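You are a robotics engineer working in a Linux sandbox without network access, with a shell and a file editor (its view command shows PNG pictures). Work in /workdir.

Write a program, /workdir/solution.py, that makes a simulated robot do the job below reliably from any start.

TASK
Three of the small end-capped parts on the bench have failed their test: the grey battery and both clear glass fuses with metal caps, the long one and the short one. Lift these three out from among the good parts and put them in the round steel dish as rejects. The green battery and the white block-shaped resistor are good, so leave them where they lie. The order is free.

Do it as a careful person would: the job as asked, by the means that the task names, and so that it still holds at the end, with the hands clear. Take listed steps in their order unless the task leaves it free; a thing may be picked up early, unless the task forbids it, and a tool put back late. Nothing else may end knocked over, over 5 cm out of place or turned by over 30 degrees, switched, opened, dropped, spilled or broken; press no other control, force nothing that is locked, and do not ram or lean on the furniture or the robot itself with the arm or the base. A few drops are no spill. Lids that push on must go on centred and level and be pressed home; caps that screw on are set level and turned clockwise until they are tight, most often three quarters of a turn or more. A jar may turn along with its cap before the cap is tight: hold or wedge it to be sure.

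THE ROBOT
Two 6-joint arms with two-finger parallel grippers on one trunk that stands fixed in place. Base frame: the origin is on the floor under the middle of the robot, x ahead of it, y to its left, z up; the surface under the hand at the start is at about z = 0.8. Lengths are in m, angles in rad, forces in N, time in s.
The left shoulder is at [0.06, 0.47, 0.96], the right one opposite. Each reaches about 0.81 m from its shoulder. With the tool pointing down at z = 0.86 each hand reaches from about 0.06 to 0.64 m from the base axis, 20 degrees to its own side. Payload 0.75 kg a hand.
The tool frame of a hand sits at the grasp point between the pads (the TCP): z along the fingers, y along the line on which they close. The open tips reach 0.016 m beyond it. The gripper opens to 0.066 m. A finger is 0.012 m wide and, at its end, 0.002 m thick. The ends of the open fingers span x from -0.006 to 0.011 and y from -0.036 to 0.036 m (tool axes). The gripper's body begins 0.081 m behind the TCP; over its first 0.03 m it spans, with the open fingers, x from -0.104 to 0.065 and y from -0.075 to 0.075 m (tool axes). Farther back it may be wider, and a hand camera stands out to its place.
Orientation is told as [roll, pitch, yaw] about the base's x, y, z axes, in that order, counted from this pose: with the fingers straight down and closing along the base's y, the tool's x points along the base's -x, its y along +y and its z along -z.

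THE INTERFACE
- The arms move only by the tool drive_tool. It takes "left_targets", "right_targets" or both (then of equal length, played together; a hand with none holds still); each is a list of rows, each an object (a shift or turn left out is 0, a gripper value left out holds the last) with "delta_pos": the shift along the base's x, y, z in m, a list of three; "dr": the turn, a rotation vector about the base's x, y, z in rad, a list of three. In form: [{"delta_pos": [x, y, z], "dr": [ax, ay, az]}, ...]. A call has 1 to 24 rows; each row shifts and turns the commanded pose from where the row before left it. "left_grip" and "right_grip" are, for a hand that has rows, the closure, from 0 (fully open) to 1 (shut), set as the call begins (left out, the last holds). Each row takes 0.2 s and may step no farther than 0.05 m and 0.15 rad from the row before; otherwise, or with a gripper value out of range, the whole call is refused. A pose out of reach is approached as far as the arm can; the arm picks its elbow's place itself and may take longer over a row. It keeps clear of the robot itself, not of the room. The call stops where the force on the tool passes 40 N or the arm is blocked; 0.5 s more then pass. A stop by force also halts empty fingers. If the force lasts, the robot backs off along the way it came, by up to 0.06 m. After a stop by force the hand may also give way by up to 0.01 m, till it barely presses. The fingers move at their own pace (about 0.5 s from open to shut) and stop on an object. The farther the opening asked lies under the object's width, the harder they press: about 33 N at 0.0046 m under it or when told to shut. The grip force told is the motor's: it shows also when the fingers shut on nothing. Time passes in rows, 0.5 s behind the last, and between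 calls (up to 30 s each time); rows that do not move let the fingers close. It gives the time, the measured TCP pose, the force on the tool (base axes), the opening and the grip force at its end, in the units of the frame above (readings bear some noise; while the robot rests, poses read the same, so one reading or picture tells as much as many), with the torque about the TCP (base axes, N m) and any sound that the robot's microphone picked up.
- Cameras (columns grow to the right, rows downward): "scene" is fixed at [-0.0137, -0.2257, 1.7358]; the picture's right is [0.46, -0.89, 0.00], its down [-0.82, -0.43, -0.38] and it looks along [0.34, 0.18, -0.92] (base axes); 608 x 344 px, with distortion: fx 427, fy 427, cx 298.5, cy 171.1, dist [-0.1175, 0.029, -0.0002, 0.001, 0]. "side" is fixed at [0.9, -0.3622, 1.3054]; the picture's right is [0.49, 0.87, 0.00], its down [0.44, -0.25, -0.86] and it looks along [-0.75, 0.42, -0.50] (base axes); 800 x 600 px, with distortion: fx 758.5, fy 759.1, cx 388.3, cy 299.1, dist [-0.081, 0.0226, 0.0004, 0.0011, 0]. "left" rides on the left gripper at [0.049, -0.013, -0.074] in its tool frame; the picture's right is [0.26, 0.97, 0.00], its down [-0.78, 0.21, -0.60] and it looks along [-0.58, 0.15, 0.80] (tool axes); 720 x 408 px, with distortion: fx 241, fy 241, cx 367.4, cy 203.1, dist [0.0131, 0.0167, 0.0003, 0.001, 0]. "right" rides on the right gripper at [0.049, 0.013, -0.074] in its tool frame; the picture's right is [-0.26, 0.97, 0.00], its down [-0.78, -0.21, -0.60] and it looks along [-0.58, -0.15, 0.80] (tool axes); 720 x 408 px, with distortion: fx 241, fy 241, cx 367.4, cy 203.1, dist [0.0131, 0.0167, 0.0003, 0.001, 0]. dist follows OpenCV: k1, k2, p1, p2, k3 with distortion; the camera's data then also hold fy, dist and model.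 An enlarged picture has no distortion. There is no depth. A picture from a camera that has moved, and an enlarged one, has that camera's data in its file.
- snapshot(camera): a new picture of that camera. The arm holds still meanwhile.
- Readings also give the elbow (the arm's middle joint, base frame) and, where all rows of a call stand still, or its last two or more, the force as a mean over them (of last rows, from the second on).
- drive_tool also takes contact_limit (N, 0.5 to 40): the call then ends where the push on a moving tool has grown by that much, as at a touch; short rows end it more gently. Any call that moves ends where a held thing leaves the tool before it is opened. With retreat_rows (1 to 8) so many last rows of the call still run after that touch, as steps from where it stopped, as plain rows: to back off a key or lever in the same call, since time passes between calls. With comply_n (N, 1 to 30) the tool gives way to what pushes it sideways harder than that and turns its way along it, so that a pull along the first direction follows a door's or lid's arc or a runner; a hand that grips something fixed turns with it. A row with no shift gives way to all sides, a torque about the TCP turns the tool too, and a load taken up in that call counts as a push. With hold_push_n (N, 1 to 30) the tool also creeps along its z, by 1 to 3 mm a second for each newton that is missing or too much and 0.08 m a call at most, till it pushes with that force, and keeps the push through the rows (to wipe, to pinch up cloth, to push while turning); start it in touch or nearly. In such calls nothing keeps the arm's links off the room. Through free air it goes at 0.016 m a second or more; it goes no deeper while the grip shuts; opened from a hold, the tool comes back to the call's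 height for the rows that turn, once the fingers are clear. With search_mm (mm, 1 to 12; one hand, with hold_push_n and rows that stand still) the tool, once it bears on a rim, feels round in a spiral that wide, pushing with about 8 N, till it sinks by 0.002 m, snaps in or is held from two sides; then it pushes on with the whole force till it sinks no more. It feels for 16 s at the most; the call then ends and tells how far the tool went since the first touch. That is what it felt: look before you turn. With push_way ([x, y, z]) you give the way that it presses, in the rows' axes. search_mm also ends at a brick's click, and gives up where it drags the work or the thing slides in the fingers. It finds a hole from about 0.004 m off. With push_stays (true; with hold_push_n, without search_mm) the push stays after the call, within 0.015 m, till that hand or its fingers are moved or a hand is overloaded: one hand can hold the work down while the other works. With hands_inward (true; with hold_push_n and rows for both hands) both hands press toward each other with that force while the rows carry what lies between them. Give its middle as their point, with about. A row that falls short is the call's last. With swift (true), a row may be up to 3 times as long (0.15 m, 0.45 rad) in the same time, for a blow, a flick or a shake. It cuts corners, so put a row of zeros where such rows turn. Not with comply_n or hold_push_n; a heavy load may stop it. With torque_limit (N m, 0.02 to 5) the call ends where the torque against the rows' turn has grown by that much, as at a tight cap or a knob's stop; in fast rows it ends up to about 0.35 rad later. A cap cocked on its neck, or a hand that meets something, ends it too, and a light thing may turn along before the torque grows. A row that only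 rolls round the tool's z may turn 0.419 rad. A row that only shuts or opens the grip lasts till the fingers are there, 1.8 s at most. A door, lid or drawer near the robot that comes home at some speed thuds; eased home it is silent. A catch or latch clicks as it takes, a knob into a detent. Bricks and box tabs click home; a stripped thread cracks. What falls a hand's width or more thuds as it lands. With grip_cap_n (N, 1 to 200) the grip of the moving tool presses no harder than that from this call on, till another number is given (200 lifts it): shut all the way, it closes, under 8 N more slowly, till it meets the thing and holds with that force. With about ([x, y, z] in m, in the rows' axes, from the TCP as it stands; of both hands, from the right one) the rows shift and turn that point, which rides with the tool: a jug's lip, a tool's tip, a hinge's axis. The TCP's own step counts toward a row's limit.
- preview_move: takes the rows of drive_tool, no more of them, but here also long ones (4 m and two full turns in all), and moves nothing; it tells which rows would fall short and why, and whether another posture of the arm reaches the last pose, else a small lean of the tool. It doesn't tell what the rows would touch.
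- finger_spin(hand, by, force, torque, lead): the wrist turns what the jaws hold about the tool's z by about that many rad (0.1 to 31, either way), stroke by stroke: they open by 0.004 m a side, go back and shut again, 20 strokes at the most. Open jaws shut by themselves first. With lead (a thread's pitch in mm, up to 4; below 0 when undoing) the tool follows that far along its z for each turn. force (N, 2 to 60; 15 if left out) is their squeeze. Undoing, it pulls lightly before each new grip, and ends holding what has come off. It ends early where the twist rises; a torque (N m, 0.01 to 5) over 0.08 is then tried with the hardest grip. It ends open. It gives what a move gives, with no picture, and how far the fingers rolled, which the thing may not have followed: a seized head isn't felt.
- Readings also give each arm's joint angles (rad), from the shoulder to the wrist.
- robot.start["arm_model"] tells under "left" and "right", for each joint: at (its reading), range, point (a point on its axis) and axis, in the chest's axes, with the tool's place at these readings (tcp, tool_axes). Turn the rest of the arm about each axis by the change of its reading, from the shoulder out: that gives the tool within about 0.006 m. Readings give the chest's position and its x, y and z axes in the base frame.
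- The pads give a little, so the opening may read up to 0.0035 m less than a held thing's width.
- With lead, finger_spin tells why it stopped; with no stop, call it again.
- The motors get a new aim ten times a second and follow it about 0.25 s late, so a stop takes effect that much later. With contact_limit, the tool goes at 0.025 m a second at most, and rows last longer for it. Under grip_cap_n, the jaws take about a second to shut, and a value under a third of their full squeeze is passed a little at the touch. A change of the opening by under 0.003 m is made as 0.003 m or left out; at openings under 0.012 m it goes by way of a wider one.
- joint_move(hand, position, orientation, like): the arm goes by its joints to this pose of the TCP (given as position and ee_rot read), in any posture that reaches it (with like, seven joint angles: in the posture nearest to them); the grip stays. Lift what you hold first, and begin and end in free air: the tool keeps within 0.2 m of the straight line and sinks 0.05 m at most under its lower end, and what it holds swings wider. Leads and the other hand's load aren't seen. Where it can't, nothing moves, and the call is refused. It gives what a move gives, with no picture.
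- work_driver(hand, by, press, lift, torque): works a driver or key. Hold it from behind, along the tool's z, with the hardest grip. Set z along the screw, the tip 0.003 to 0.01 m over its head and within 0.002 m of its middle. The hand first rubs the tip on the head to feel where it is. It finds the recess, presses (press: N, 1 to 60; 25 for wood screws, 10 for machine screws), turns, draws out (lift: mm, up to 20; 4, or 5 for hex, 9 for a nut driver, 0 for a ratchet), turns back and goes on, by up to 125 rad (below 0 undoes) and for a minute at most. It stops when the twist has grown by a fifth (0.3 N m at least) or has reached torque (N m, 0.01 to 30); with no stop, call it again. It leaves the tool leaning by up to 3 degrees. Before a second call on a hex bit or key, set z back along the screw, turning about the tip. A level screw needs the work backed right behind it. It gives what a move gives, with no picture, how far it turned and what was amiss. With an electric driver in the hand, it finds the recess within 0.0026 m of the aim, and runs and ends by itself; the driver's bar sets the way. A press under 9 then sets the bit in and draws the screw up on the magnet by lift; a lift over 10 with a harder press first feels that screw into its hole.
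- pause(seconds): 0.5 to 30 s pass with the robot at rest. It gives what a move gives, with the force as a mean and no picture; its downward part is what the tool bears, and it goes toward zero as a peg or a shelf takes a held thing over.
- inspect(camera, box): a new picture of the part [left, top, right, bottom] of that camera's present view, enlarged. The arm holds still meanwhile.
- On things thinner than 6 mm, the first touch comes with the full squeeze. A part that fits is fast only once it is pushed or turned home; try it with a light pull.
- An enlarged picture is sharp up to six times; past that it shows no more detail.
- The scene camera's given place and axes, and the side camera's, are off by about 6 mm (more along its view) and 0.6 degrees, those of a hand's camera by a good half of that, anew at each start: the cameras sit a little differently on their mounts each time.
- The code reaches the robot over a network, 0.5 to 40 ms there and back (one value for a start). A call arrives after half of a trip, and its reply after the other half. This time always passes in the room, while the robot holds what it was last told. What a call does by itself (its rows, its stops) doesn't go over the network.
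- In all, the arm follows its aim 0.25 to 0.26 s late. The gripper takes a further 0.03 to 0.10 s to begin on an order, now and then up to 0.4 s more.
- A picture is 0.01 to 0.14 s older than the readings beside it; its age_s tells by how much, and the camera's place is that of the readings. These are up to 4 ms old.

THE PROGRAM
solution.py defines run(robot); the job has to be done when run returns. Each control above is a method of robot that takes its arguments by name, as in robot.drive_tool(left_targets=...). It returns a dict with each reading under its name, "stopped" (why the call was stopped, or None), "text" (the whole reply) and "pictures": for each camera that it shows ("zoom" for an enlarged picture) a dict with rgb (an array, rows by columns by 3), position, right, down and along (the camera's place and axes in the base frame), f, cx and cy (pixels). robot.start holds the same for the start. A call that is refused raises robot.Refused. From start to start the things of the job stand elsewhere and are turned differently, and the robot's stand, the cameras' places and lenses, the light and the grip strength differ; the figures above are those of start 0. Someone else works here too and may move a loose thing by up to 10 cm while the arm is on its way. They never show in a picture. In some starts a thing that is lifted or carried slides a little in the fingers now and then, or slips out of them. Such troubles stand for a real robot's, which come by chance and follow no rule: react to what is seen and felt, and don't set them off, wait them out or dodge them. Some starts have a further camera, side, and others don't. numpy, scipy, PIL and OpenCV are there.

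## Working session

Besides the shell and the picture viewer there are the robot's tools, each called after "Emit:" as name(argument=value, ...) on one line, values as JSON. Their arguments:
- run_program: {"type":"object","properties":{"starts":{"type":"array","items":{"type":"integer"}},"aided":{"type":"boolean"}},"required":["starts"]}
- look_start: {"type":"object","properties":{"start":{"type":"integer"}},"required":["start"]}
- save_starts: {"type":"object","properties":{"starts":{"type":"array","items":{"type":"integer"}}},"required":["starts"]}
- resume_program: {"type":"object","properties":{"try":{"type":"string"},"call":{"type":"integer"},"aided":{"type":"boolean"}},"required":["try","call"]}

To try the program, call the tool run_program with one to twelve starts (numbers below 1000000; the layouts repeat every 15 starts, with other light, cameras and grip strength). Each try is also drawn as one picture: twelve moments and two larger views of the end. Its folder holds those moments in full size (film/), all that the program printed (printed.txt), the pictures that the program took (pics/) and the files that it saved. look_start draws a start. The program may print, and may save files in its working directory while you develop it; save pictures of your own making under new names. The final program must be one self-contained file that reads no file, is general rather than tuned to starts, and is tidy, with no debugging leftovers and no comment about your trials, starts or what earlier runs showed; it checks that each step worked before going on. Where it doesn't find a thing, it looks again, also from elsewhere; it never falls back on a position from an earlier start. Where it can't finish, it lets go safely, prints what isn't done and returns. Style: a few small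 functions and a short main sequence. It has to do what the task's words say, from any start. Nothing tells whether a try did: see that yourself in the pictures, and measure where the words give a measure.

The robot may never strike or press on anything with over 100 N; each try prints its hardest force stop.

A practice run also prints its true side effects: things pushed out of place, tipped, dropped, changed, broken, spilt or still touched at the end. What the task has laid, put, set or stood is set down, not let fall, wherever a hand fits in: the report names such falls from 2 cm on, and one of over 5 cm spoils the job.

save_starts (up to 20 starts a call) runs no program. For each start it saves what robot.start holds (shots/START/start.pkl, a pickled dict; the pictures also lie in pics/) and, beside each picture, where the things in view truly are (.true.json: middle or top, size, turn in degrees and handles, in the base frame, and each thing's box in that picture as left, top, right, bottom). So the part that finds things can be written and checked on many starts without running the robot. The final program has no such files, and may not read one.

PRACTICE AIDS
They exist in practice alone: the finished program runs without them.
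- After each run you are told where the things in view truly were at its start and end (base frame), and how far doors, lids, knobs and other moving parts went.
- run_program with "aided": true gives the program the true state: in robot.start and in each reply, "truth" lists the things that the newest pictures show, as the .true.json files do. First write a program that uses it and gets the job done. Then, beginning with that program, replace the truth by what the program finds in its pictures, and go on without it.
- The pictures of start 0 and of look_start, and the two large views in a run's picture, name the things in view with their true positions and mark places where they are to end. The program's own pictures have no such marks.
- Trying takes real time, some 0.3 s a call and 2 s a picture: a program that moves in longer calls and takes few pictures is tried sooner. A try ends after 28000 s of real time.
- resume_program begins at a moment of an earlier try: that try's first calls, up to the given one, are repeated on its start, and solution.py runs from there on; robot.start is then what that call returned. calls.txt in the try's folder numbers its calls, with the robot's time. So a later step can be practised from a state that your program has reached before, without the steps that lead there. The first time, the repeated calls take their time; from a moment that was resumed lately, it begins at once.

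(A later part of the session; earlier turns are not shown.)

Emit:
run_program(starts=[0,3,5,6], aided=true)

```text
start 0: the program ran to its end; ended at 171 s after 201 calls; force stops 0; side effects: none; picture: runs/004_start0/film.png
truly, at the start (base frame, m): grey penlight cell middle [0.312, 0.005, 0.807], turned 51.0 degrees; steel parts dish middle [0.317, -0.208, 0.821], turned 155.0 degrees; long glass fuse middle [0.238, -0.039, 0.803], turned -84.0 degrees; short glass fuse middle [0.415, -0.034, 0.803], turned 109.0 degrees; green penlight cell middle [0.367, -0.011, 0.807], turned -110.0 degrees; cement power resistor middle [0.425, 0.178, 0.804], turned 152.0 degrees; pen click button middle [0.491, 0.101, 0.804], slid to -0.0 (shut 0.0, open 0.006); ballpoint pen middle [0.558, 0.116, 0.811], turned -167.0 degrees; red lead alligator clip middle [0.538, 0.173, 0.803], turned -104.0 degrees; calculator clear key middle [0.491, -0.091, 0.816], slid to -0.0 (shut 0.0, open 0.002); calculator one key middle [0.514, -0.091, 0.816], slid to -0.0 (shut 0.0, open 0.002); red lead clip jaw middle [0.557, 0.162, 0.804], turned to 0.1 degrees (shut 0.0, open 21.0); calculator zero key middle [0.491, -0.114, 0.816], slid to -0.0 (shut 0.0, open 0.002); supply wire middle [0.582, 0.158, 0.807], turned -90.0 degrees; calculator four key middle [0.536, -0.091, 0.816], slid to -0.0 (shut 0.0, open 0.002); large unused loop jumper middle [0.601, 0.087, 0.813], turned -90.0 degrees
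truly, at the end (base frame, m): grey penlight cell middle [0.333, -0.223, 0.821], turned 42.0 degrees; steel parts dish middle [0.317, -0.208, 0.821], turned 155.0 degrees; long glass fuse middle [0.303, -0.189, 0.817], turned -131.0 degrees; short glass fuse middle [0.342, -0.185, 0.817], turned 46.0 degrees; green penlight cell middle [0.367, -0.011, 0.807], turned -110.0 degrees; cement power resistor middle [0.425, 0.178, 0.804], turned 152.0 degrees; red meter lead middle [0.57, -0.542, 0.806]; black meter lead middle [0.576, -0.544, 0.806]; pliers middle [0.58, 0.762, 0.808], turned -10.0 degrees; red meter probe middle [0.596, -0.54, 0.806], turned -90.0 degrees; red meter lead plug middle [0.556, -0.363, 0.84], turned -90.0 degrees; black meter probe middle [0.596, -0.485, 0.806], turned -90.0 degrees; red supply lead middle [0.561, 0.388, 0.814]; black meter lead plug middle [0.556, -0.337, 0.84], turned -90.0 degrees
truly, parts that move: pen click button slides from 0 (shut) to 6 (open) mm: -0 at the start, -0 to -0 on the way, -0 at the end; calculator clear key slides from 0 (shut) to 2 (open) mm: -0 at the start, -0 to -0 on the way, -0 at the end; calculator one key slides from 0 (shut) to 2 (open) mm: -0 at the start, -0 to -0 on the way, -0 at the end; red lead clip jaw turns from 0 (shut) to 21 (open) degrees: 0.1 at the start, 0.1 to 0.1 on the way, 0.1 at the end; calculator zero key slides from 0 (shut) to 2 (open) mm: -0 at the start, -0 to -0 on the way, -0 at the end; calculator four key slides from 0 (shut) to 2 (open) mm: -0 at the start, -0 to -0 on the way, -0 at the end; calculator plus key slides from 0 (shut) to 2 (open) mm: -0 at the start, -0 to -0 on the way, -0 at the end; calculator equals key slides from 0 (shut) to 2 (open) mm: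 -0 at the start, -0 to -0 on the way, -0 at the end
placed: ['short fuse', 'long fuse', 'grey battery']

start 3: the program ran to its end; ended at 375 s after 472 calls; force stops 1, the hardest at 50 N; side effects: none; picture: runs/004_start3/film.png
truly, at the start (base frame, m): grey penlight cell middle [0.262, -0.041, 0.807], turned 72.0 degrees; steel parts dish middle [0.35, -0.339, 0.821], turned -102.0 degrees; long glass fuse middle [0.387, -0.233, 0.803], turned -3.0 degrees; short glass fuse middle [0.372, -0.185, 0.803], turned 137.0 degrees; green penlight cell middle [0.494, -0.18, 0.807], turned 73.0 degrees; cement power resistor middle [0.37, 0.029, 0.804], turned -131.0 degrees; red supply lead middle [0.611, 0.388, 0.814]; black supply lead middle [0.645, 0.354, 0.815]; red meter lead plug middle [0.606, -0.363, 0.84], turned -90.0 degrees; black meter lead plug middle [0.606, -0.337, 0.84], turned -90.0 degrees; black supply lead plug middle [0.784, 0.463, 0.874], turned -90.0 degrees; red supply lead plug middle [0.784, 0.497, 0.874], turned -90.0 degrees; red lead alligator clip middle [0.588, 0.173, 0.803], turned -104.0 degrees; pliers middle [0.63, 0.762, 0.808], turned -10.0 degrees; supply output switch middle [0.794, 0.41, 0.87], turned to 10.0 degrees (shut -10.0, open 10.0); calculator plus key middle [0.541, -0.16, 0.816], slid to -0.0 (shut 0.0, open 0.002)
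truly, at the end (base frame, m): grey penlight cell middle [0.355, -0.359, 0.821], turned 24.0 degrees; steel parts dish middle [0.35, -0.339, 0.821], turned -101.0 degrees; long glass fuse middle [0.337, -0.311, 0.817], turned 33.0 degrees; short glass fuse middle [0.327, -0.345, 0.817], turned 29.0 degrees; green penlight cell middle [0.494, -0.18, 0.807], turned 73.0 degrees; cement power resistor middle [0.37, 0.029, 0.804], turned -131.0 degrees; switch ten ground jumper middle [0.652, 0.155, 0.809], turned -90.0 degrees; switch nine ground jumper middle [0.652, 0.152, 0.809], turned -90.0 degrees; switch eight ground jumper middle [0.652, 0.149, 0.809], turned -90.0 degrees; switch seven ground jumper middle [0.652, 0.147, 0.809], turned -90.0 degrees; supply wire middle [0.632, 0.158, 0.807], turned -90.0 degrees; switch six ground jumper middle [0.652, 0.145, 0.809], turned -90.0 degrees; switch four ground jumper middle [0.652, 0.139, 0.809], turned -90.0 degrees; ten-way switch block middle [0.67, 0.143, 0.81], turned -90.0 degrees; switch three ground jumper middle [0.652, 0.137, 0.809], turned -90.0 degrees; switch five ground jumper middle [0.658, 0.141, 0.808], turned -90.0 degrees
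truly, parts that move: supply output switch turns from -10 (shut) to 10 (open) degrees: 10 at the start, 10 to 10 on the way, 10 at the end; calculator plus key slides from 0 (shut) to 2 (open) mm: -0 at the start, -0 to -0 on the way, -0 at the end; calculator clear key slides from 0 (shut) to 2 (open) mm: -0 at the start, -0 to -0 on the way, -0 at the end; calculator zero key slides from 0 (shut) to 2 (open) mm: -0 at the start, -0 to -0 on the way, -0 at the end; calculator equals key slides from 0 (shut) to 2 (open) mm: -0 at the start, -0 to -0 on the way, -0 at the end; calculator one key slides from 0 (shut) to 2 (open) mm: -0 at the start, -0 to -0 on the way, -0 at the end; calculator two key slides from 0 (shut) to 2 (open) mm: -0 at the start, -0 to -0 on the way, -0 at the end; calculator three key slides from 0 (shut) to 2 (open) mm: -0 at the start, -0 to -0 on the way, -0 at the end
Trying again: the fingers missed the grey battery.
Trying again: right arm: stopped in row 1 (right hand): the force on the tool passed its limit at 50 N (the readings are from after the stop); the commanded pose is now the measured one.
Trying again: the short fuse is not where it was seen.
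Trying again: the short fuse is not where it was seen.
Trying again: the short fuse is not where it was seen.
Trying again: the short fuse is not where it was seen.
Trying again: the short fuse is not where it was seen.
Trying again: the short fuse is not where it was seen.
Trying again: the short fuse is not where it was seen.
Trying again: the short fuse is not where it was seen.
Trying again: the short fuse is not where it was seen.
Trying again: the short fuse is not where it was seen.
placed: ['long fuse', 'grey battery']

start 5: the program ran to its end; ended at 291 s after 334 calls; force stops 0; side effects: none; picture: runs/004_start5/film.png
truly, at the start (base frame, m): grey penlight cell middle [0.366, 0.125, 0.807], turned 28.0 degrees; steel parts dish middle [0.407, -0.217, 0.821], turned -179.0 degrees; long glass fuse middle [0.368, -0.035, 0.803], turned 93.0 degrees; short glass fuse middle [0.424, -0.087, 0.803], turned 2.0 degrees; green penlight cell middle [0.458, -0.045, 0.807], turned -179.0 degrees; cement power resistor middle [0.464, 0.057, 0.804], turned 4.0 degrees; pen click button middle [0.591, 0.051, 0.804], slid to -0.0 (shut 0.0, open 0.006); red lead alligator clip middle [0.638, 0.123, 0.803], turned -104.0 degrees; calculator plus key middle [0.591, -0.21, 0.816], slid to -0.0 (shut 0.0, open 0.002); calculator equals key middle [0.591, -0.187, 0.816], slid to -0.0 (shut 0.0, open 0.002); calculator zero key middle [0.591, -0.164, 0.816], slid to -0.0 (shut 0.0, open 0.002); ballpoint pen middle [0.658, 0.066, 0.811], turned -167.0 degrees; calculator clear key middle [0.591, -0.141, 0.816], slid to -0.0 (shut 0.0, open 0.002); calculator minus key middle [0.614, -0.21, 0.816], slid to -0.0 (shut 0.0, open 0.002);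 red lead clip jaw middle [0.657, 0.112, 0.804], turned to -0.0 degrees (shut 0.0, open 21.0); calculator three key middle [0.614, -0.187, 0.816], slid to -0.0 (shut 0.0, open 0.002)
truly, at the end (base frame, m): grey penlight cell middle [0.409, -0.235, 0.821], turned 31.0 degrees; steel parts dish middle [0.408, -0.219, 0.821], turned -179.0 degrees; long glass fuse middle [0.433, -0.252, 0.817], turned 31.0 degrees; short glass fuse middle [0.39, -0.198, 0.817], turned 36.0 degrees; green penlight cell middle [0.458, -0.045, 0.807], turned -179.0 degrees; cement power resistor middle [0.464, 0.057, 0.804], turned 4.0 degrees; red meter lead middle [0.669, -0.592, 0.806]; black meter lead middle [0.676, -0.594, 0.806]
truly, parts that move: pen click button slides from 0 (shut) to 6 (open) mm: -0 at the start, -0 to -0 on the way, -0 at the end; calculator plus key slides from 0 (shut) to 2 (open) mm: -0 at the start, -0 to -0 on the way, -0 at the end; calculator equals key slides from 0 (shut) to 2 (open) mm: -0 at the start, -0 to -0 on the way, -0 at the end; calculator zero key slides from 0 (shut) to 2 (open) mm: -0 at the start, -0 to -0 on the way, -0 at the end; calculator clear key slides from 0 (shut) to 2 (open) mm: -0 at the start, -0 to -0 on the way, -0 at the end; calculator minus key slides from 0 (shut) to 2 (open) mm: -0 at the start, -0 to -0 on the way, -0 at the end; red lead clip jaw turns from 0 (shut) to 21 (open) degrees: -0 at the start, -0 to -0 on the way, -0 at the end; calculator three key slides from 0 (shut) to 2 (open) mm: -0 at the start, -0 to -0 on the way, -0 at the end
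Trying again: left arm: stopped in row 3 (left hand): the held thing left the tool; the commanded pose is now the measured one.
Trying again: left arm: stopped in row 4 (left hand): the held thing left the tool; the commanded pose is now the measured one.
Trying again: left arm: stopped in row 5 (left hand): the held thing left the tool; the commanded pose is now the measured one.
placed: ['short fuse', 'grey battery', 'long fuse']

start 6: the program ran to its end; ended at 278 s after 312 calls; force stops 0; side effects: none; picture: runs/004_start6/film.png
truly, at the start (base frame, m): grey penlight cell middle [0.357, 0.322, 0.807], turned 147.0 degrees; steel parts dish middle [0.394, -0.11, 0.821], turned -175.0 degrees; long glass fuse middle [0.39, 0.129, 0.803], turned 161.0 degrees; short glass fuse middle [0.41, 0.012, 0.803], turned -6.0 degrees; green penlight cell middle [0.289, 0.27, 0.807], turned 45.0 degrees; cement power resistor middle [0.369, 0.438, 0.804], turned 64.0 degrees; calculator clear key middle [0.541, -0.091, 0.816], slid to -0.0 (shut 0.0, open 0.002); calculator zero key middle [0.541, -0.114, 0.816], slid to -0.0 (shut 0.0, open 0.002); calculator equals key middle [0.541, -0.137, 0.816], slid to -0.0 (shut 0.0, open 0.002); calculator plus key middle [0.541, -0.16, 0.816], slid to -0.0 (shut 0.0, open 0.002); calculator one key middle [0.564, -0.091, 0.816], slid to -0.0 (shut 0.0, open 0.002); calculator two key middle [0.564, -0.114, 0.816], slid to -0.0 (shut 0.0, open 0.002); calculator three key middle [0.564, -0.137, 0.816], slid to -0.0 (shut 0.0, open 0.002); calculator minus key middle [0.564, -0.16, 0.816], slid to -0.0 (shut 0.0, open 0.002); calculator four key middle [0.586, -0.091, 0.816], slid to -0.0 (shut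 0.0, open 0.002); calculator five key middle [0.586, -0.114, 0.816], slid to -0.0 (shut 0.0, open 0.002)
truly, at the end (base frame, m): grey penlight cell middle [0.371, -0.088, 0.821], turned -126.0 degrees; steel parts dish middle [0.394, -0.11, 0.821], turned -175.0 degrees; long glass fuse middle [0.394, -0.134, 0.817], turned -131.0 degrees; short glass fuse middle [0.419, -0.123, 0.817], turned 47.0 degrees; green penlight cell middle [0.289, 0.27, 0.807], turned 45.0 degrees; cement power resistor middle [0.369, 0.438, 0.804], turned 64.0 degrees; red meter lead middle [0.619, -0.542, 0.806]; black meter lead middle [0.626, -0.544, 0.806]; pliers middle [0.63, 0.762, 0.808], turned -10.0 degrees; red meter probe middle [0.646, -0.54, 0.806], turned -90.0 degrees; red meter lead plug middle [0.606, -0.363, 0.84], turned -90.0 degrees
truly, parts that move: calculator clear key slides from 0 (shut) to 2 (open) mm: -0 at the start, -0 to -0 on the way, -0 at the end; calculator zero key slides from 0 (shut) to 2 (open) mm: -0 at the start, -0 to -0 on the way, -0 at the end; calculator equals key slides from 0 (shut) to 2 (open) mm: -0 at the start, -0 to -0 on the way, -0 at the end; calculator plus key slides from 0 (shut) to 2 (open) mm: -0 at the start, -0 to -0 on the way, -0 at the end; calculator one key slides from 0 (shut) to 2 (open) mm: -0 at the start, -0 to -0 on the way, -0 at the end; calculator two key slides from 0 (shut) to 2 (open) mm: -0 at the start, -0 to -0 on the way, -0 at the end; calculator three key slides from 0 (shut) to 2 (open) mm: -0 at the start, -0 to -0 on the way, -0 at the end; calculator minus key slides from 0 (shut) to 2 (open) mm: -0 at the start, -0 to -0 on the way, -0 at the end
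placed: ['short fuse', 'grey battery', 'long fuse']
```

```bash
cd /workdir; c(){ sed -E 's/, /,/g; s/stopped in row/STOP/' | cut -c1-175; }; grep -n "MISHAP" runs/004_start3/log.txt | head -3 | c; awk '/touch_down/&&!a{a=NR} a&&NR<a+26' runs/004_start3/log.txt | c; echo ...; n=$(grep -n "50 N" runs/004_start3/log.txt | head -1 | cut -d: -f1); sed -n "$((n-22)),$((n+12))p" runs/004_start3/log.txt | c
```

```text
48:  41.0 ! MISHAP the fingers missed the grey battery
257: 196.9 ! MISHAP right arm: STOP 1 (right hand): the force on the tool passed its limit at 50 N (the readings are from after the stop); the commanded pose is now the measur
276: 214.6 ! MISHAP the short fuse is not where it was seen
  27.9  #37 pick_up/touch_down r d [1.1,-0.2,-4.0] [0.2588,-0.0314,0.8362] [0.0,0.0,1.258] F [0.8,1.9,5.6] op 0.0321 0.0  
  28.8  #38 pick_up/touch_down r d [1.0,-0.6,-4.0] [0.2591,-0.0325,0.8322] [0.0,0.0,1.258] F [0.8,3.1,5.6] op 0.0321 0.0  
  29.8  #39 pick_up/touch_down r d [0.9,-0.0,-4.0] [0.2595,-0.0328,0.8282] [0.0,0.0,1.258] F [1.0,3.4,5.2] op 0.0321 0.1  
  30.7  #40 pick_up/touch_down r d [0.7,0.1,-4.0] [0.2598,-0.0327,0.8232] [0.0,0.003,1.258] F [-0.4,-1.0,5.6] op 0.0321 0.0  
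  31.6  #41 pick_up/touch_down r d [0.5,0.0,-4.0] [0.2604,-0.0321,0.8194] [-0.002,-0.005,1.257] F [1.5,3.5,5.4] op 0.0321 0.1  
  32.5  #42 pick_up/touch_down r d [0.2,-0.2,-4.0] [0.2604,-0.0323,0.819] [-0.002,-0.005,1.255] F [-5.7,-9.4,8.5] op 0.0319 0.1  
  33.4  #43 pick_up/touch_down r d [0.2,-0.1,-4.0] [0.2604,-0.0322,0.8189] [-0.002,-0.007,1.255] F [-1.8,0.0,16.0] op 0.0319 0.1  
  33.4 * pick_up/touch_down True tip [0.2592,-0.0359,0.8029]
  33.4 * sight_from_hand/find_part grey battery xy [0.262,-0.0324] yaw 72 score 0.30
  33.4 * pick_up/sight_from_hand grey battery None tip [0.2592,-0.0359,0.8029]
  39.0  #45 pick_up/open_to r d [0.0,0.0,0.0] [0.2604,-0.0322,0.8189] [-0.002,-0.004,1.255] F [-6.4,-10.0,12.7] op 0.0319 16.0  
  39.7  #46 move_part/pick_up r d [0.0,0.0,0.0] [0.2604,-0.0322,0.8189] [-0.002,-0.004,1.255] F [-5.6,-10.8,13.1] op 0.0319 15.8  
  41.0  #47 pick_up/open_to r d [0.0,0.0,0.0] [0.2605,-0.0321,0.8189] [0.002,-0.003,1.255] F [-2.5,-0.8,15.5] op 0.0319 0.0  
  41.0 ! MISHAP the fingers missed the grey battery
  43.7  #48 park/rise_to r d [0.0,0.0,107.1] [0.2607,-0.037,0.8945] [0.007,0.05,1.255] F [-0.2,0.6,-9.0] op 0.0321 0.1  
  45.0  #49 park/rise_to r d [-0.2,4.9,31.5] [0.2624,-0.0312,0.9251] [0.004,0.002,1.253] F [2.2,0.6,-8.8] op 0.0321 0.1  
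  48.6  #50 survey/park r d [41.6,-579.8,120.9] [0.3022,-0.605,1.0696] [-0.007,-0.047,0.004] F [-9.0,5.5,-7.9] op 0.0321 0.0  
  48.6 * survey/find_part grey battery xy [0.2736,-0.0408] yaw 72 score 0.48
  48.6 * survey/find_part long fuse xy [0.3968,-0.2312] yaw 174 score 0.95
  48.6 * survey/find_part short fuse xy [0.3816,-0.1832] yaw 138 score 0.93
  48.6 * survey/find_dish xy [0.3584,-0.3408] yaw 0 score 0.96
  48.6 * move_part/spot_in_dish grey battery [0.0076,-0.018]
  53.7  #67 line_up/open_to r d [0.0,0.0,0.0] [0.3031,-0.6073,1.0707] [-0.007,-0.049,0.0] F [-6.0,5.4,-4.2] op 0.0659 0.2  
  57.8  #68 pick_up/line_up r d [-28.3,570.3,-144.7] [0.2764,-0.0414,0.9243] [0.004,0.007,1.253] F [-7.5,-15.3,-3.4] op 0.0659 0.0  
  59.2  #69 pick_up/line_up r d [-1.6,4.4,-33.3] [0.2751,-0.0333,0.8951] [-0.003,-0.004,1.257] F [1.9,1.9,5.9] op 0.0659 0.1  
  60.0  #70 pick_up/line_up r d [-0.3,-3.7,-4.1] [0.2729,-0.037,0.8865] [-0.003,0.005,1.259] F [3.3,5.4,4.3] op 0.0659 0.1  
...
 186.7       TRUTH short glass fuse [0.323,-0.341,0.862] 27.0 43
 187.7  #212 carry_over_dish/carry_to r d [-9.3,8.7,-0.7] [0.323,-0.3381,0.8758] [0.003,0.002,0.429] F [12.8,5.2,-3.1] op 0.0051 17.6  
 187.7 * carry_over_dish/find_dish xy [0.348,-0.3352] yaw 0 score 0.56
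 187.7       TRUTH short glass fuse [0.324,-0.338,0.845] 30.0 43
 188.9  #214 move_part/set_down r d [-1.4,1.1,-25.8] [0.3232,-0.3354,0.8591] [0.0,-0.028,0.469] F [1.4,1.5,7.4] op 0.0051 16.7  
 188.9       TRUTH short glass fuse [0.321,-0.34,0.836] 30.0 43
 189.6  #215 move_part/set_down r d [-1.6,-1.6,-9.1] [0.3209,-0.3369,0.8503] [-0.002,-0.003,0.473] F [-0.9,-0.9,5.7] op 0.0051 17.5  
 189.6       TRUTH short glass fuse [0.322,-0.339,0.832] 30.0 43
 190.5  #216 set_down/touch_down r d [0.4,-0.1,-4.0] [0.3215,-0.3365,0.8461] [-0.002,-0.003,0.473] F [-0.2,0.3,6.2] op 0.0051 17.3  
 190.5       TRUTH short glass fuse [0.321,-0.34,0.827] 30.0 44
 191.4  #217 set_down/touch_down r d [0.1,-0.3,-4.0] [0.3204,-0.3364,0.8414] [0.004,0.008,0.475] F [-2.2,-0.7,5.7] op 0.0051 16.8  
 191.4       TRUTH short glass fuse [0.322,-0.339,0.823] 30.0 44
 192.3  #218 set_down/touch_down r d [0.5,-0.3,-4.0] [0.3217,-0.3361,0.8377] [0.004,-0.002,0.469] F [0.9,1.9,6.7] op 0.0051 16.7  
 192.3       TRUTH short glass fuse [0.322,-0.34,0.82] 30.0 43
 193.3  #219 set_down/touch_down r d [-0.1,-0.4,-4.0] [0.3222,-0.3374,0.8343] [-0.002,-0.005,0.469] F [1.2,0.7,6.8] op 0.0051 16.8  
 193.3       TRUTH short glass fuse [0.323,-0.34,0.817] 30.0 43
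 194.3  #220 set_down/touch_down r d [-0.3,0.2,-4.0] [0.3225,-0.3375,0.831] [-0.002,-0.005,0.471] F [-7.5,-2.7,10.3] op 0.0051 16.8  
 195.2  #221 set_down/touch_down r d [-0.4,0.3,-4.0] [0.3227,-0.3374,0.8305] [-0.002,-0.003,0.471] F [-5.0,-4.0,21.2] op 0.0051 17.2  
 195.2       TRUTH grey penlight cell [0.355,-0.357,0.821] 24.0 14
 196.1  #222 set_down/touch_down r d [-0.5,0.2,-4.0] [0.3231,-0.3371,0.8302] [-0.003,-0.007,0.473] F [-4.8,-3.1,33.5] op 0.0051 17.0  
 196.1 * set_down/touch_down True tip [0.3197,-0.3389,0.8142]
 196.1       TRUTH long glass fuse [0.337,-0.311,0.817] 33.0 79
 196.9  #223 set_down/open_to r d [0.0,0.0,0.0] [0.3253,-0.341,0.8309] [-0.016,-0.007,0.477] F [1.2,0.2,-3.4] op 0.0132 0.0 STOP 1 (right hand): the force on the tool passed i
 196.9 ! MISHAP right arm: STOP 1 (right hand): the force on the tool passed its limit at 50 N (the readings are from after the stop); the commanded pose is now the measured o
 196.9       TRUTH short glass fuse [0.327,-0.345,0.817] 29.0 171
 199.4  #224 park/rise_to r d [0.0,0.0,95.1] [0.323,-0.3409,0.9177] [-0.014,0.012,0.473] F [0.3,-0.4,-8.6] op 0.0105 0.1  
 200.1  #225 park/rise_to r d [2.3,-0.1,8.3] [0.3253,-0.3398,0.9257] [-0.012,-0.005,0.482] F [0.5,1.5,-8.6] op 0.0105 0.1  
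 202.2  #226 survey/park r d [-21.3,-271.2,120.3] [0.3057,-0.6055,1.0525] [0.004,-0.026,0.002] F [-8.4,5.4,-7.1] op 0.0105 0.1  
 202.2 * survey/find_part grey battery xy [0.6544,0.0232] yaw 90 score 0.41
 202.2 * survey/find_part long fuse xy [0.6392,0.1704] yaw 36 score 0.58
 202.2 * survey/find_part short fuse xy [0.6568,0.1696] yaw 108 score 0.63
 202.2 * survey/find_dish xy [0.3584,-0.3408] yaw 0 score 0.97
 202.2 * move_part/spot_in_dish short fuse [0.0172,0.0244]
 207.9  #243 line_up/open_to l d [0.0,0.0,0.0] [0.3036,0.6117,1.0466] [-0.011,-0.005,0.002] F [1.2,-0.2,0.6] op 0.0659 0.0  
 207.9       TRUTH switch ten pull-up resistor [0.688,0.155,0.808] -90.0 0
```

```bash
cd /workdir; c(){ sed -E 's/, /,/g; s/stopped in row/STOP/' | cut -c1-190; }; grep -B3 -A1 "left the tool;" runs/004_start5/log.txt | grep -v MISHAP | c; grep -E "TRUTH grey|relay" runs/004_start5/log.txt | c
```

```text
 141.6       TRUTH grey penlight cell [0.363,0.131,0.84] 28.0 30
 143.3  #163 pick_up/rise_to l d [0.0,0.0,59.6] [0.3651,0.1373,0.8496] [0.037,0.004,0.525] F [0.2,0.5,-9.1] op 0.0133 16.6  
 143.3       TRUTH grey penlight cell [0.37,0.126,0.807] 33.0 26
 145.2  #164 pick_up/rise_to l d [4.4,-4.7,26.4] [0.3704,0.131,0.8778] [-0.01,-0.005,0.52] F [-2.0,2.3,-1.4] op 0.0 25.8 STOP 3 (left hand): the held thing left the tool; the commanded pose 
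 146.7  #165 park/rise_to l d [0.0,0.0,48.2] [0.3693,0.132,0.9114] [0.023,0.002,0.518] F [0.4,-0.5,-8.1] op 0.0 25.8  
--
 180.0       TRUTH grey penlight cell [0.366,0.134,0.836] 34.0 44
 181.7  #207 pick_up/rise_to l d [0.0,0.0,59.5] [0.3664,0.1397,0.8455] [0.051,0.005,0.627] F [-0.7,0.1,-9.5] op 0.0133 16.1  
 181.7       TRUTH grey penlight cell [0.368,0.12,0.807] 35.0 13
 183.7  #208 pick_up/rise_to l d [5.2,-5.0,30.5] [0.3731,0.1327,0.8751] [0.005,0.0,0.625] F [-2.6,3.6,-1.8] op 0.0007 0.1 STOP 4 (left hand): the held thing left the tool; the commanded pose
 185.5  #209 park/rise_to l d [0.0,0.0,50.9] [0.3722,0.1333,0.9115] [0.037,0.005,0.625] F [1.2,0.1,-8.0] op 0.0007 0.1  
--
 221.7  #252 pick_up/rise_to l d [5.9,-5.5,33.2] [0.3718,0.1249,0.8754] [0.0,0.002,0.621] F [-0.7,-0.6,-8.5] op 0.0133 15.3  
 221.7 * move_part/relay_spot [0.3616,0.0]
 221.7       TRUTH grey penlight cell [0.391,0.037,0.807] 27.0 51
 223.9  #253 move_part/carry_to l d [-6.2,-124.9,0.6] [0.3721,0.0517,0.8949] [-0.031,0.002,0.265] F [-5.1,7.9,-1.0] op 0.0 26.1 STOP 5 (left hand): the held thing left the tool; the commande
 225.2  #254 park/rise_to l d [0.0,0.0,31.1] [0.3713,0.0525,0.9104] [-0.011,0.01,0.263] F [-2.0,1.3,-7.5] op 0.0 25.8  
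   0.0       TRUTH grey penlight cell [0.366,0.125,0.807] 28.0 0
 141.6       TRUTH grey penlight cell [0.363,0.131,0.84] 28.0 30
 143.3       TRUTH grey penlight cell [0.37,0.126,0.807] 33.0 26
 180.0       TRUTH grey penlight cell [0.366,0.134,0.836] 34.0 44
 181.7       TRUTH grey penlight cell [0.368,0.12,0.807] 35.0 13
 218.6       TRUTH grey penlight cell [0.364,0.127,0.833] 33.0 0
 220.4       TRUTH grey penlight cell [0.371,0.119,0.866] 33.0 3
 221.7 * move_part/relay_spot [0.3616,0.0]
 221.7       TRUTH grey penlight cell [0.391,0.037,0.807] 27.0 51
 259.0       TRUTH grey penlight cell [0.388,0.032,0.833] 29.0 26
 261.0       TRUTH grey penlight cell [0.391,0.037,0.866] 29.0 25
 262.4       TRUTH grey penlight cell [0.412,-0.235,0.886] 33.0 25
 265.8       TRUTH grey penlight cell [0.413,-0.24,0.877] 32.0 27
 266.8       TRUTH grey penlight cell [0.41,-0.24,0.866] 32.0 27
 267.5       TRUTH grey penlight cell [0.411,-0.234,0.84] 32.0 27
 268.8       TRUTH grey penlight cell [0.407,-0.235,0.837] 31.0 27
 269.5       TRUTH grey penlight cell [0.407,-0.234,0.834] 31.0 27
 270.4       TRUTH grey penlight cell [0.407,-0.235,0.831] 31.0 27
 271.4       TRUTH grey penlight cell [0.408,-0.236,0.826] 31.0 28
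 272.3       TRUTH grey penlight cell [0.407,-0.236,0.823] 31.0 27
 273.2       TRUTH grey penlight cell [0.409,-0.234,0.822] 31.0 27
```

```bash
cd /workdir && cat build.sh && wc -l src/*.py && cat src/a_head.py src/b_see.py
```

```text
#!/bin/bash
cd /workdir
cat src/[a-d]_*.py > see.py
if [ "$1" = final ]; then cp see.py solution.py; else cat see.py src/z_dev.py > solution.py; fi
python3 -c "import solution"
   36 src/a_head.py
  197 src/b_see.py
  102 src/c_move.py
  161 src/d_job.py
   54 src/z_dev.py
  550 total
"""Put the grey battery and the two glass fuses into the steel dish.

The fixed camera finds the parts and the dish on the blue mat. A hand's camera then guides the
fingertips round one part at a time; the part is gripped, carried over and set down on the dish's floor.
"""
from collections import namedtuple

import cv2
import numpy as np
from scipy.spatial.transform import Rotation

Part = namedtuple("Part", "name length width cap")      # cap: length of a fuse's metal end
Sight = namedtuple("Sight", "xy yaw score")

REJECTS = (Part("grey battery", 0.050, 0.014, 0.0),
           Part("long fuse", 0.032, 0.006, 0.006),
           Part("short fuse", 0.020, 0.005, 0.005))

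BENCH_Z = 0.800
BENCH_AREA = np.array([[0.14, -0.60], [0.66, 0.60]])
DISH_FLOOR_Z, DISH_FLOOR_RADIUS = 0.814, 0.054
DISH_RIM_Z, DISH_RIM_RADIUS = 0.842, 0.074
CARRY_Z = DISH_RIM_Z + 0.018

CELL = 0.0008                           # pixel size of the top views
PART_SCORE, DISH_SCORE = 0.35, 0.2      # weakest matches that count as found

TOOL_DOWN = np.diag([-1.0, 1.0, -1.0])
FINGERTIP = np.array([0.004, 0.0, 0.016])   # midway between the fingers' ends, in the tool frame
MAX_OPENING, GRIP_FORCE = 0.066, 18
UPRIGHT_REACH, HAND_LENGTH, MAX_LEAN = 0.572, 0.216, np.radians(25)
MAX_ROUNDS = 14


class Mishap(Exception):
    """A step did not work; the next round starts from a fresh look at the bench."""


# ---------------------------------------------------------------- pictures

def camera_axes(picture):
    return np.array([picture["right"], picture["down"], picture["along"]])


def project(picture, points):
    """Pixel positions of points given in the base frame."""
    local = (np.asarray(points, float) - picture["position"]) @ camera_axes(picture).T
    depth = np.maximum(local[..., 2], 1e-3)
    x, y = local[..., 0] / depth, local[..., 1] / depth
    k1, k2 = picture.get("dist", (0, 0))[:2]
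    r2 = np.minimum(x * x + y * y, 4.0)
    gain = 1 + r2 * (k1 + r2 * k2)
    return np.stack([picture["cx"] + picture["f"] * gain * x,
                     picture["cy"] + picture.get("fy", picture["f"]) * gain * y], -1).astype(np.float32)


def grid(area, step, z):
    """Points at height z over an area given by two corners; rows run along x, columns along y."""
    xs, ys = (np.arange(low, high, step) for low, high in zip(*area))
    return np.stack(np.broadcast_arrays(xs[:, None], ys[None], z), -1)


def around(xy, radius):
    return np.array([xy - radius, xy + radius])


def snapshot(robot, camera):
    return robot.snapshot(camera=camera)["pictures"][camera]


def enlarged(robot, camera, box):
    return robot.inspect(camera=camera, box=[int(edge) for edge in box])["pictures"]["zoom"]


def close_ups(robot, camera, area, tiles):
    """Enlarged pictures of those of the view's tiles by tiles pieces that show some of the area."""
    whole = snapshot(robot, camera)
    size = np.array(whole["rgb"].shape[1::-1])
    uv = project(whole, grid(area, 0.02, BENCH_Z)).reshape(-1, 2)
    pictures = []
    for tile in np.ndindex(tiles, tiles):
        low = np.maximum(size * tile / tiles - 4, 0)
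        high = np.minimum(size * np.add(tile, 1) / tiles + 4, size)
        if ((uv > low) & (uv < high)).all(1).any():
            pictures.append(enlarged(robot, camera, [*low, *high]))
    return pictures


def ramp(values, zero, one):
    return np.clip((values - zero) / (one - zero), 0, 1).astype(np.float32)


def hollows(values, width):
    """Depth of all hollows narrower than the width."""
    size = int(width / CELL) | 1
    return cv2.morphologyEx(values, cv2.MORPH_BLACKHAT, cv2.getStructuringElement(cv2.MORPH_ELLIPSE, (size, size)))


def colour_layers(picture):
    """Per pixel: blueness, brightness against the picture's mat, and tint towards green or red."""
    logs = np.log(cv2.GaussianBlur(picture["rgb"].astype(np.float32), (0, 0), 0.8) + 8)
    red, green, blue = logs.transpose(2, 0, 1)
    blueness, tint = blue - red, green - (red + blue) / 2
    muted = (green > np.log(55)) & (abs(tint) < 0.08) & (blueness < 0.6)
    level = np.log(120)
    if muted.mean() > 0.02:
        level = np.median(green[muted & (blueness >= np.percentile(blueness[muted], 70) - 0.04)])
    return np.dstack([blueness, green - level, tint]).astype(np.float32)


class TopView:
    """Pictures laid out on a level plane, with each cell judged by its colour."""

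    def __init__(self, pictures, area, z):
        points = grid(area, CELL, z)
        self.xy = points[..., :2]
        layers = np.zeros(points.shape, np.float32)
        inset = np.zeros(points.shape[:2], np.float32)
        for picture in pictures:
            uv = project(picture, points)
            margin = np.minimum(uv, np.array(picture["rgb"].shape[1::-1]) - 1 - uv).min(-1)
            take = margin > inset
            layers[take] = cv2.remap(colour_layers(picture), uv, None, cv2.INTER_LINEAR)[take]
            inset[take] = margin[take]
        self.blueness, self.light, tint = cv2.split(layers)
        self.lit = (inset > 0) * ramp(self.light, -0.7, -0.45)       # 0 on the robot's black fingers
        self.plain = ramp(abs(tint), 0.18, 0.1)                      # neither green nor red
        muted = self.blueness[(self.lit * self.plain > 0.9) & (self.blueness < 0.6)]
        level = np.percentile(muted, 80) if muted.size else 0.2
        self.mat = (self.lit * self.plain * ramp(abs(self.blueness - level), 0.16, 0.1)
                    * ramp(self.light, 0.65, 0.45))

    def best(self, scores):
        """Cell of the highest score."""
        return np.unravel_index(cv2.GaussianBlur(scores, (0, 0), 1.0).argmax(), scores.shape)


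def sampler(layer, blur):
    """Function giving, for all cells at once, the layer's values at some offsets turned by a yaw."""
    pad = int(0.09 / CELL)
    padded = np.pad(cv2.GaussianBlur(layer.astype(np.float32), (0, 0), blur / CELL), pad)

    def sample(offsets, yaw=0.0):
        turn = np.array([[np.cos(yaw), np.sin(yaw)], [-np.sin(yaw), np.cos(yaw)]])
        corners = pad + np.rint(np.array(offsets) @ turn / CELL).astype(int)
        return np.array([padded[i:i + layer.shape[0], j:j + layer.shape[1]] for i, j in corners])
    return sample


# ---------------------------------------------------------------- finding things

def match_part(view, part, likeness, clutter):
    """Best place and yaw where the part's body is like it and the ring around it is free; 1 is perfect."""
    end, side = part.length / 2, part.width / 2
    if part.cap:
        body = [(sign * (end - part.cap / 2), 0) for sign in (-1, 1)]
    else:
        body = [(x, y) for x in np.linspace(0.003 - end, end - 0.003, 4) for y in (0.003 - side, side - 0.003)]
    ring = [(x, sign * (side + 0.004)) for x in (0.003 - end, 0, end - 0.003) for sign in (-1, 1)]
    ring += [(sign * (end + 0.004), y) for y in (-side / 2, side / 2) for sign in (-1, 1)]
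    inside, outside = sampler(likeness, 0.0013), sampler(np.maximum(likeness, clutter), 0.0013)
    yaws = np.radians(np.arange(0, 180, 6))
    scores = []
    for yaw in yaws:
        values = inside(body, yaw)
        score = 0.7 * values.min(0) + 0.3 * values.mean(0) - 1.5 * outside(ring, yaw).mean(0)
        if part.cap:
            score -= np.maximum(inside([(0, 0)])[0] - 0.7 * values.mean(0), 0)      # clear glass between the caps
        scores.append(score)
    scores = np.array(scores)
    row, column = view.best(scores.max(0))
    return Sight(view.xy[row, column], yaws[scores[:, row, column].argmax()], scores[:, row, column].max())


def find_part(view, part):
    """Best match on the mat: things show as patches less blue than the mat around them."""
    contrast = hollows(view.blueness, part.width + 0.012)
    shine = hollows(-view.light, 0.005 + part.cap)
    if part.cap:
        likeness = ramp(contrast + 0.25 * shine, 0.08, 0.32) * ramp(view.light, -0.5, -0.2)
    else:
        likeness = ramp(contrast + 0.1 * shine, 0.035, 0.1) * ramp(view.light - shine, 0.6, 0.45)
    return match_part(view, part, likeness * view.lit * view.plain, 1 - view.mat)


def find_dish(view):
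    """Circle with steel just inside it and mat just outside; the score is the share of the rim seen."""
    blueness, seen = sampler(view.blueness, 0.0015), sampler(view.lit * view.plain, 0.0015)
    mat = sampler(view.mat, 0.0015)
    edge = [(DISH_RIM_RADIUS + 0.004, 0), (DISH_RIM_RADIUS - 0.004, 0)]
    angles = np.linspace(0, 2 * np.pi, 60, endpoint=False)
    scores = np.zeros(view.mat.shape, np.float32)
    for angle in angles:
        outer, inner = blueness(edge, angle)
        rim = ramp(outer - inner, 0.03, 0.15) * seen(edge, angle).min(0)
        scores += (rim - 0.5 * mat([(DISH_FLOOR_RADIUS, 0)], angle)[0]) / len(angles)
    cell = view.best(scores)
    return Sight(view.xy[cell], 0.0, scores[cell])


def find_fingertips(picture, tip, axes, opening):
    """Where a hand's picture shows the point midway between its fingertips, near the read one."""
    light = colour_layers(picture)[..., 1]
    places = grid(around(np.zeros(2), 0.009), 0.0003, 0.0)

    def brightness(x, y):
        uv = project(picture, tip + (places + (x, y, 0)) @ axes.T)
        return np.minimum(cv2.remap(light, uv, None, cv2.INTER_LINEAR), -0.2)

    scores = 0
    for side in (-1, 1):
        face = side * opening / 2
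        for x in (-0.004, 0, 0.004):
            scores += brightness(x, face - side * 0.0006) - brightness(x, face + side * 0.0006)
        for y in (0.0006, 0.0014):
            scores += brightness(0.0056, face + side * y) - brightness(0.0044, face + side * y)
    return tip + axes @ places[np.unravel_index(scores.argmax(), scores.shape)]


def dish_contents(robot, dish):
    """Top view of the dish, and the cells of its smooth floor on which something lies."""
    whole = snapshot(robot, "scene")
    uv = project(whole, grid(around(dish, 0.085), 0.02, DISH_FLOOR_Z)).reshape(-1, 2)
    size = whole["rgb"].shape[1::-1]
    picture = enlarged(robot, "scene", [*np.clip(uv.min(0), 0, size), *np.clip(uv.max(0), 0, size)])
    view = TopView([picture], around(dish, 0.07), DISH_FLOOR_Z + 0.004)
    detail = abs(view.light - cv2.GaussianBlur(view.light, (0, 0), 0.002 / CELL))
    return view, cv2.GaussianBlur(detail, (0, 0), 0.0015 / CELL) > 0.035


def clearance(free):
    """Distance of each cell from the nearest one that is not free."""
    return cv2.distanceTransform(np.pad(free, 1).astype(np.uint8), cv2.DIST_L2, 5)[1:-1, 1:-1] * CELL
```

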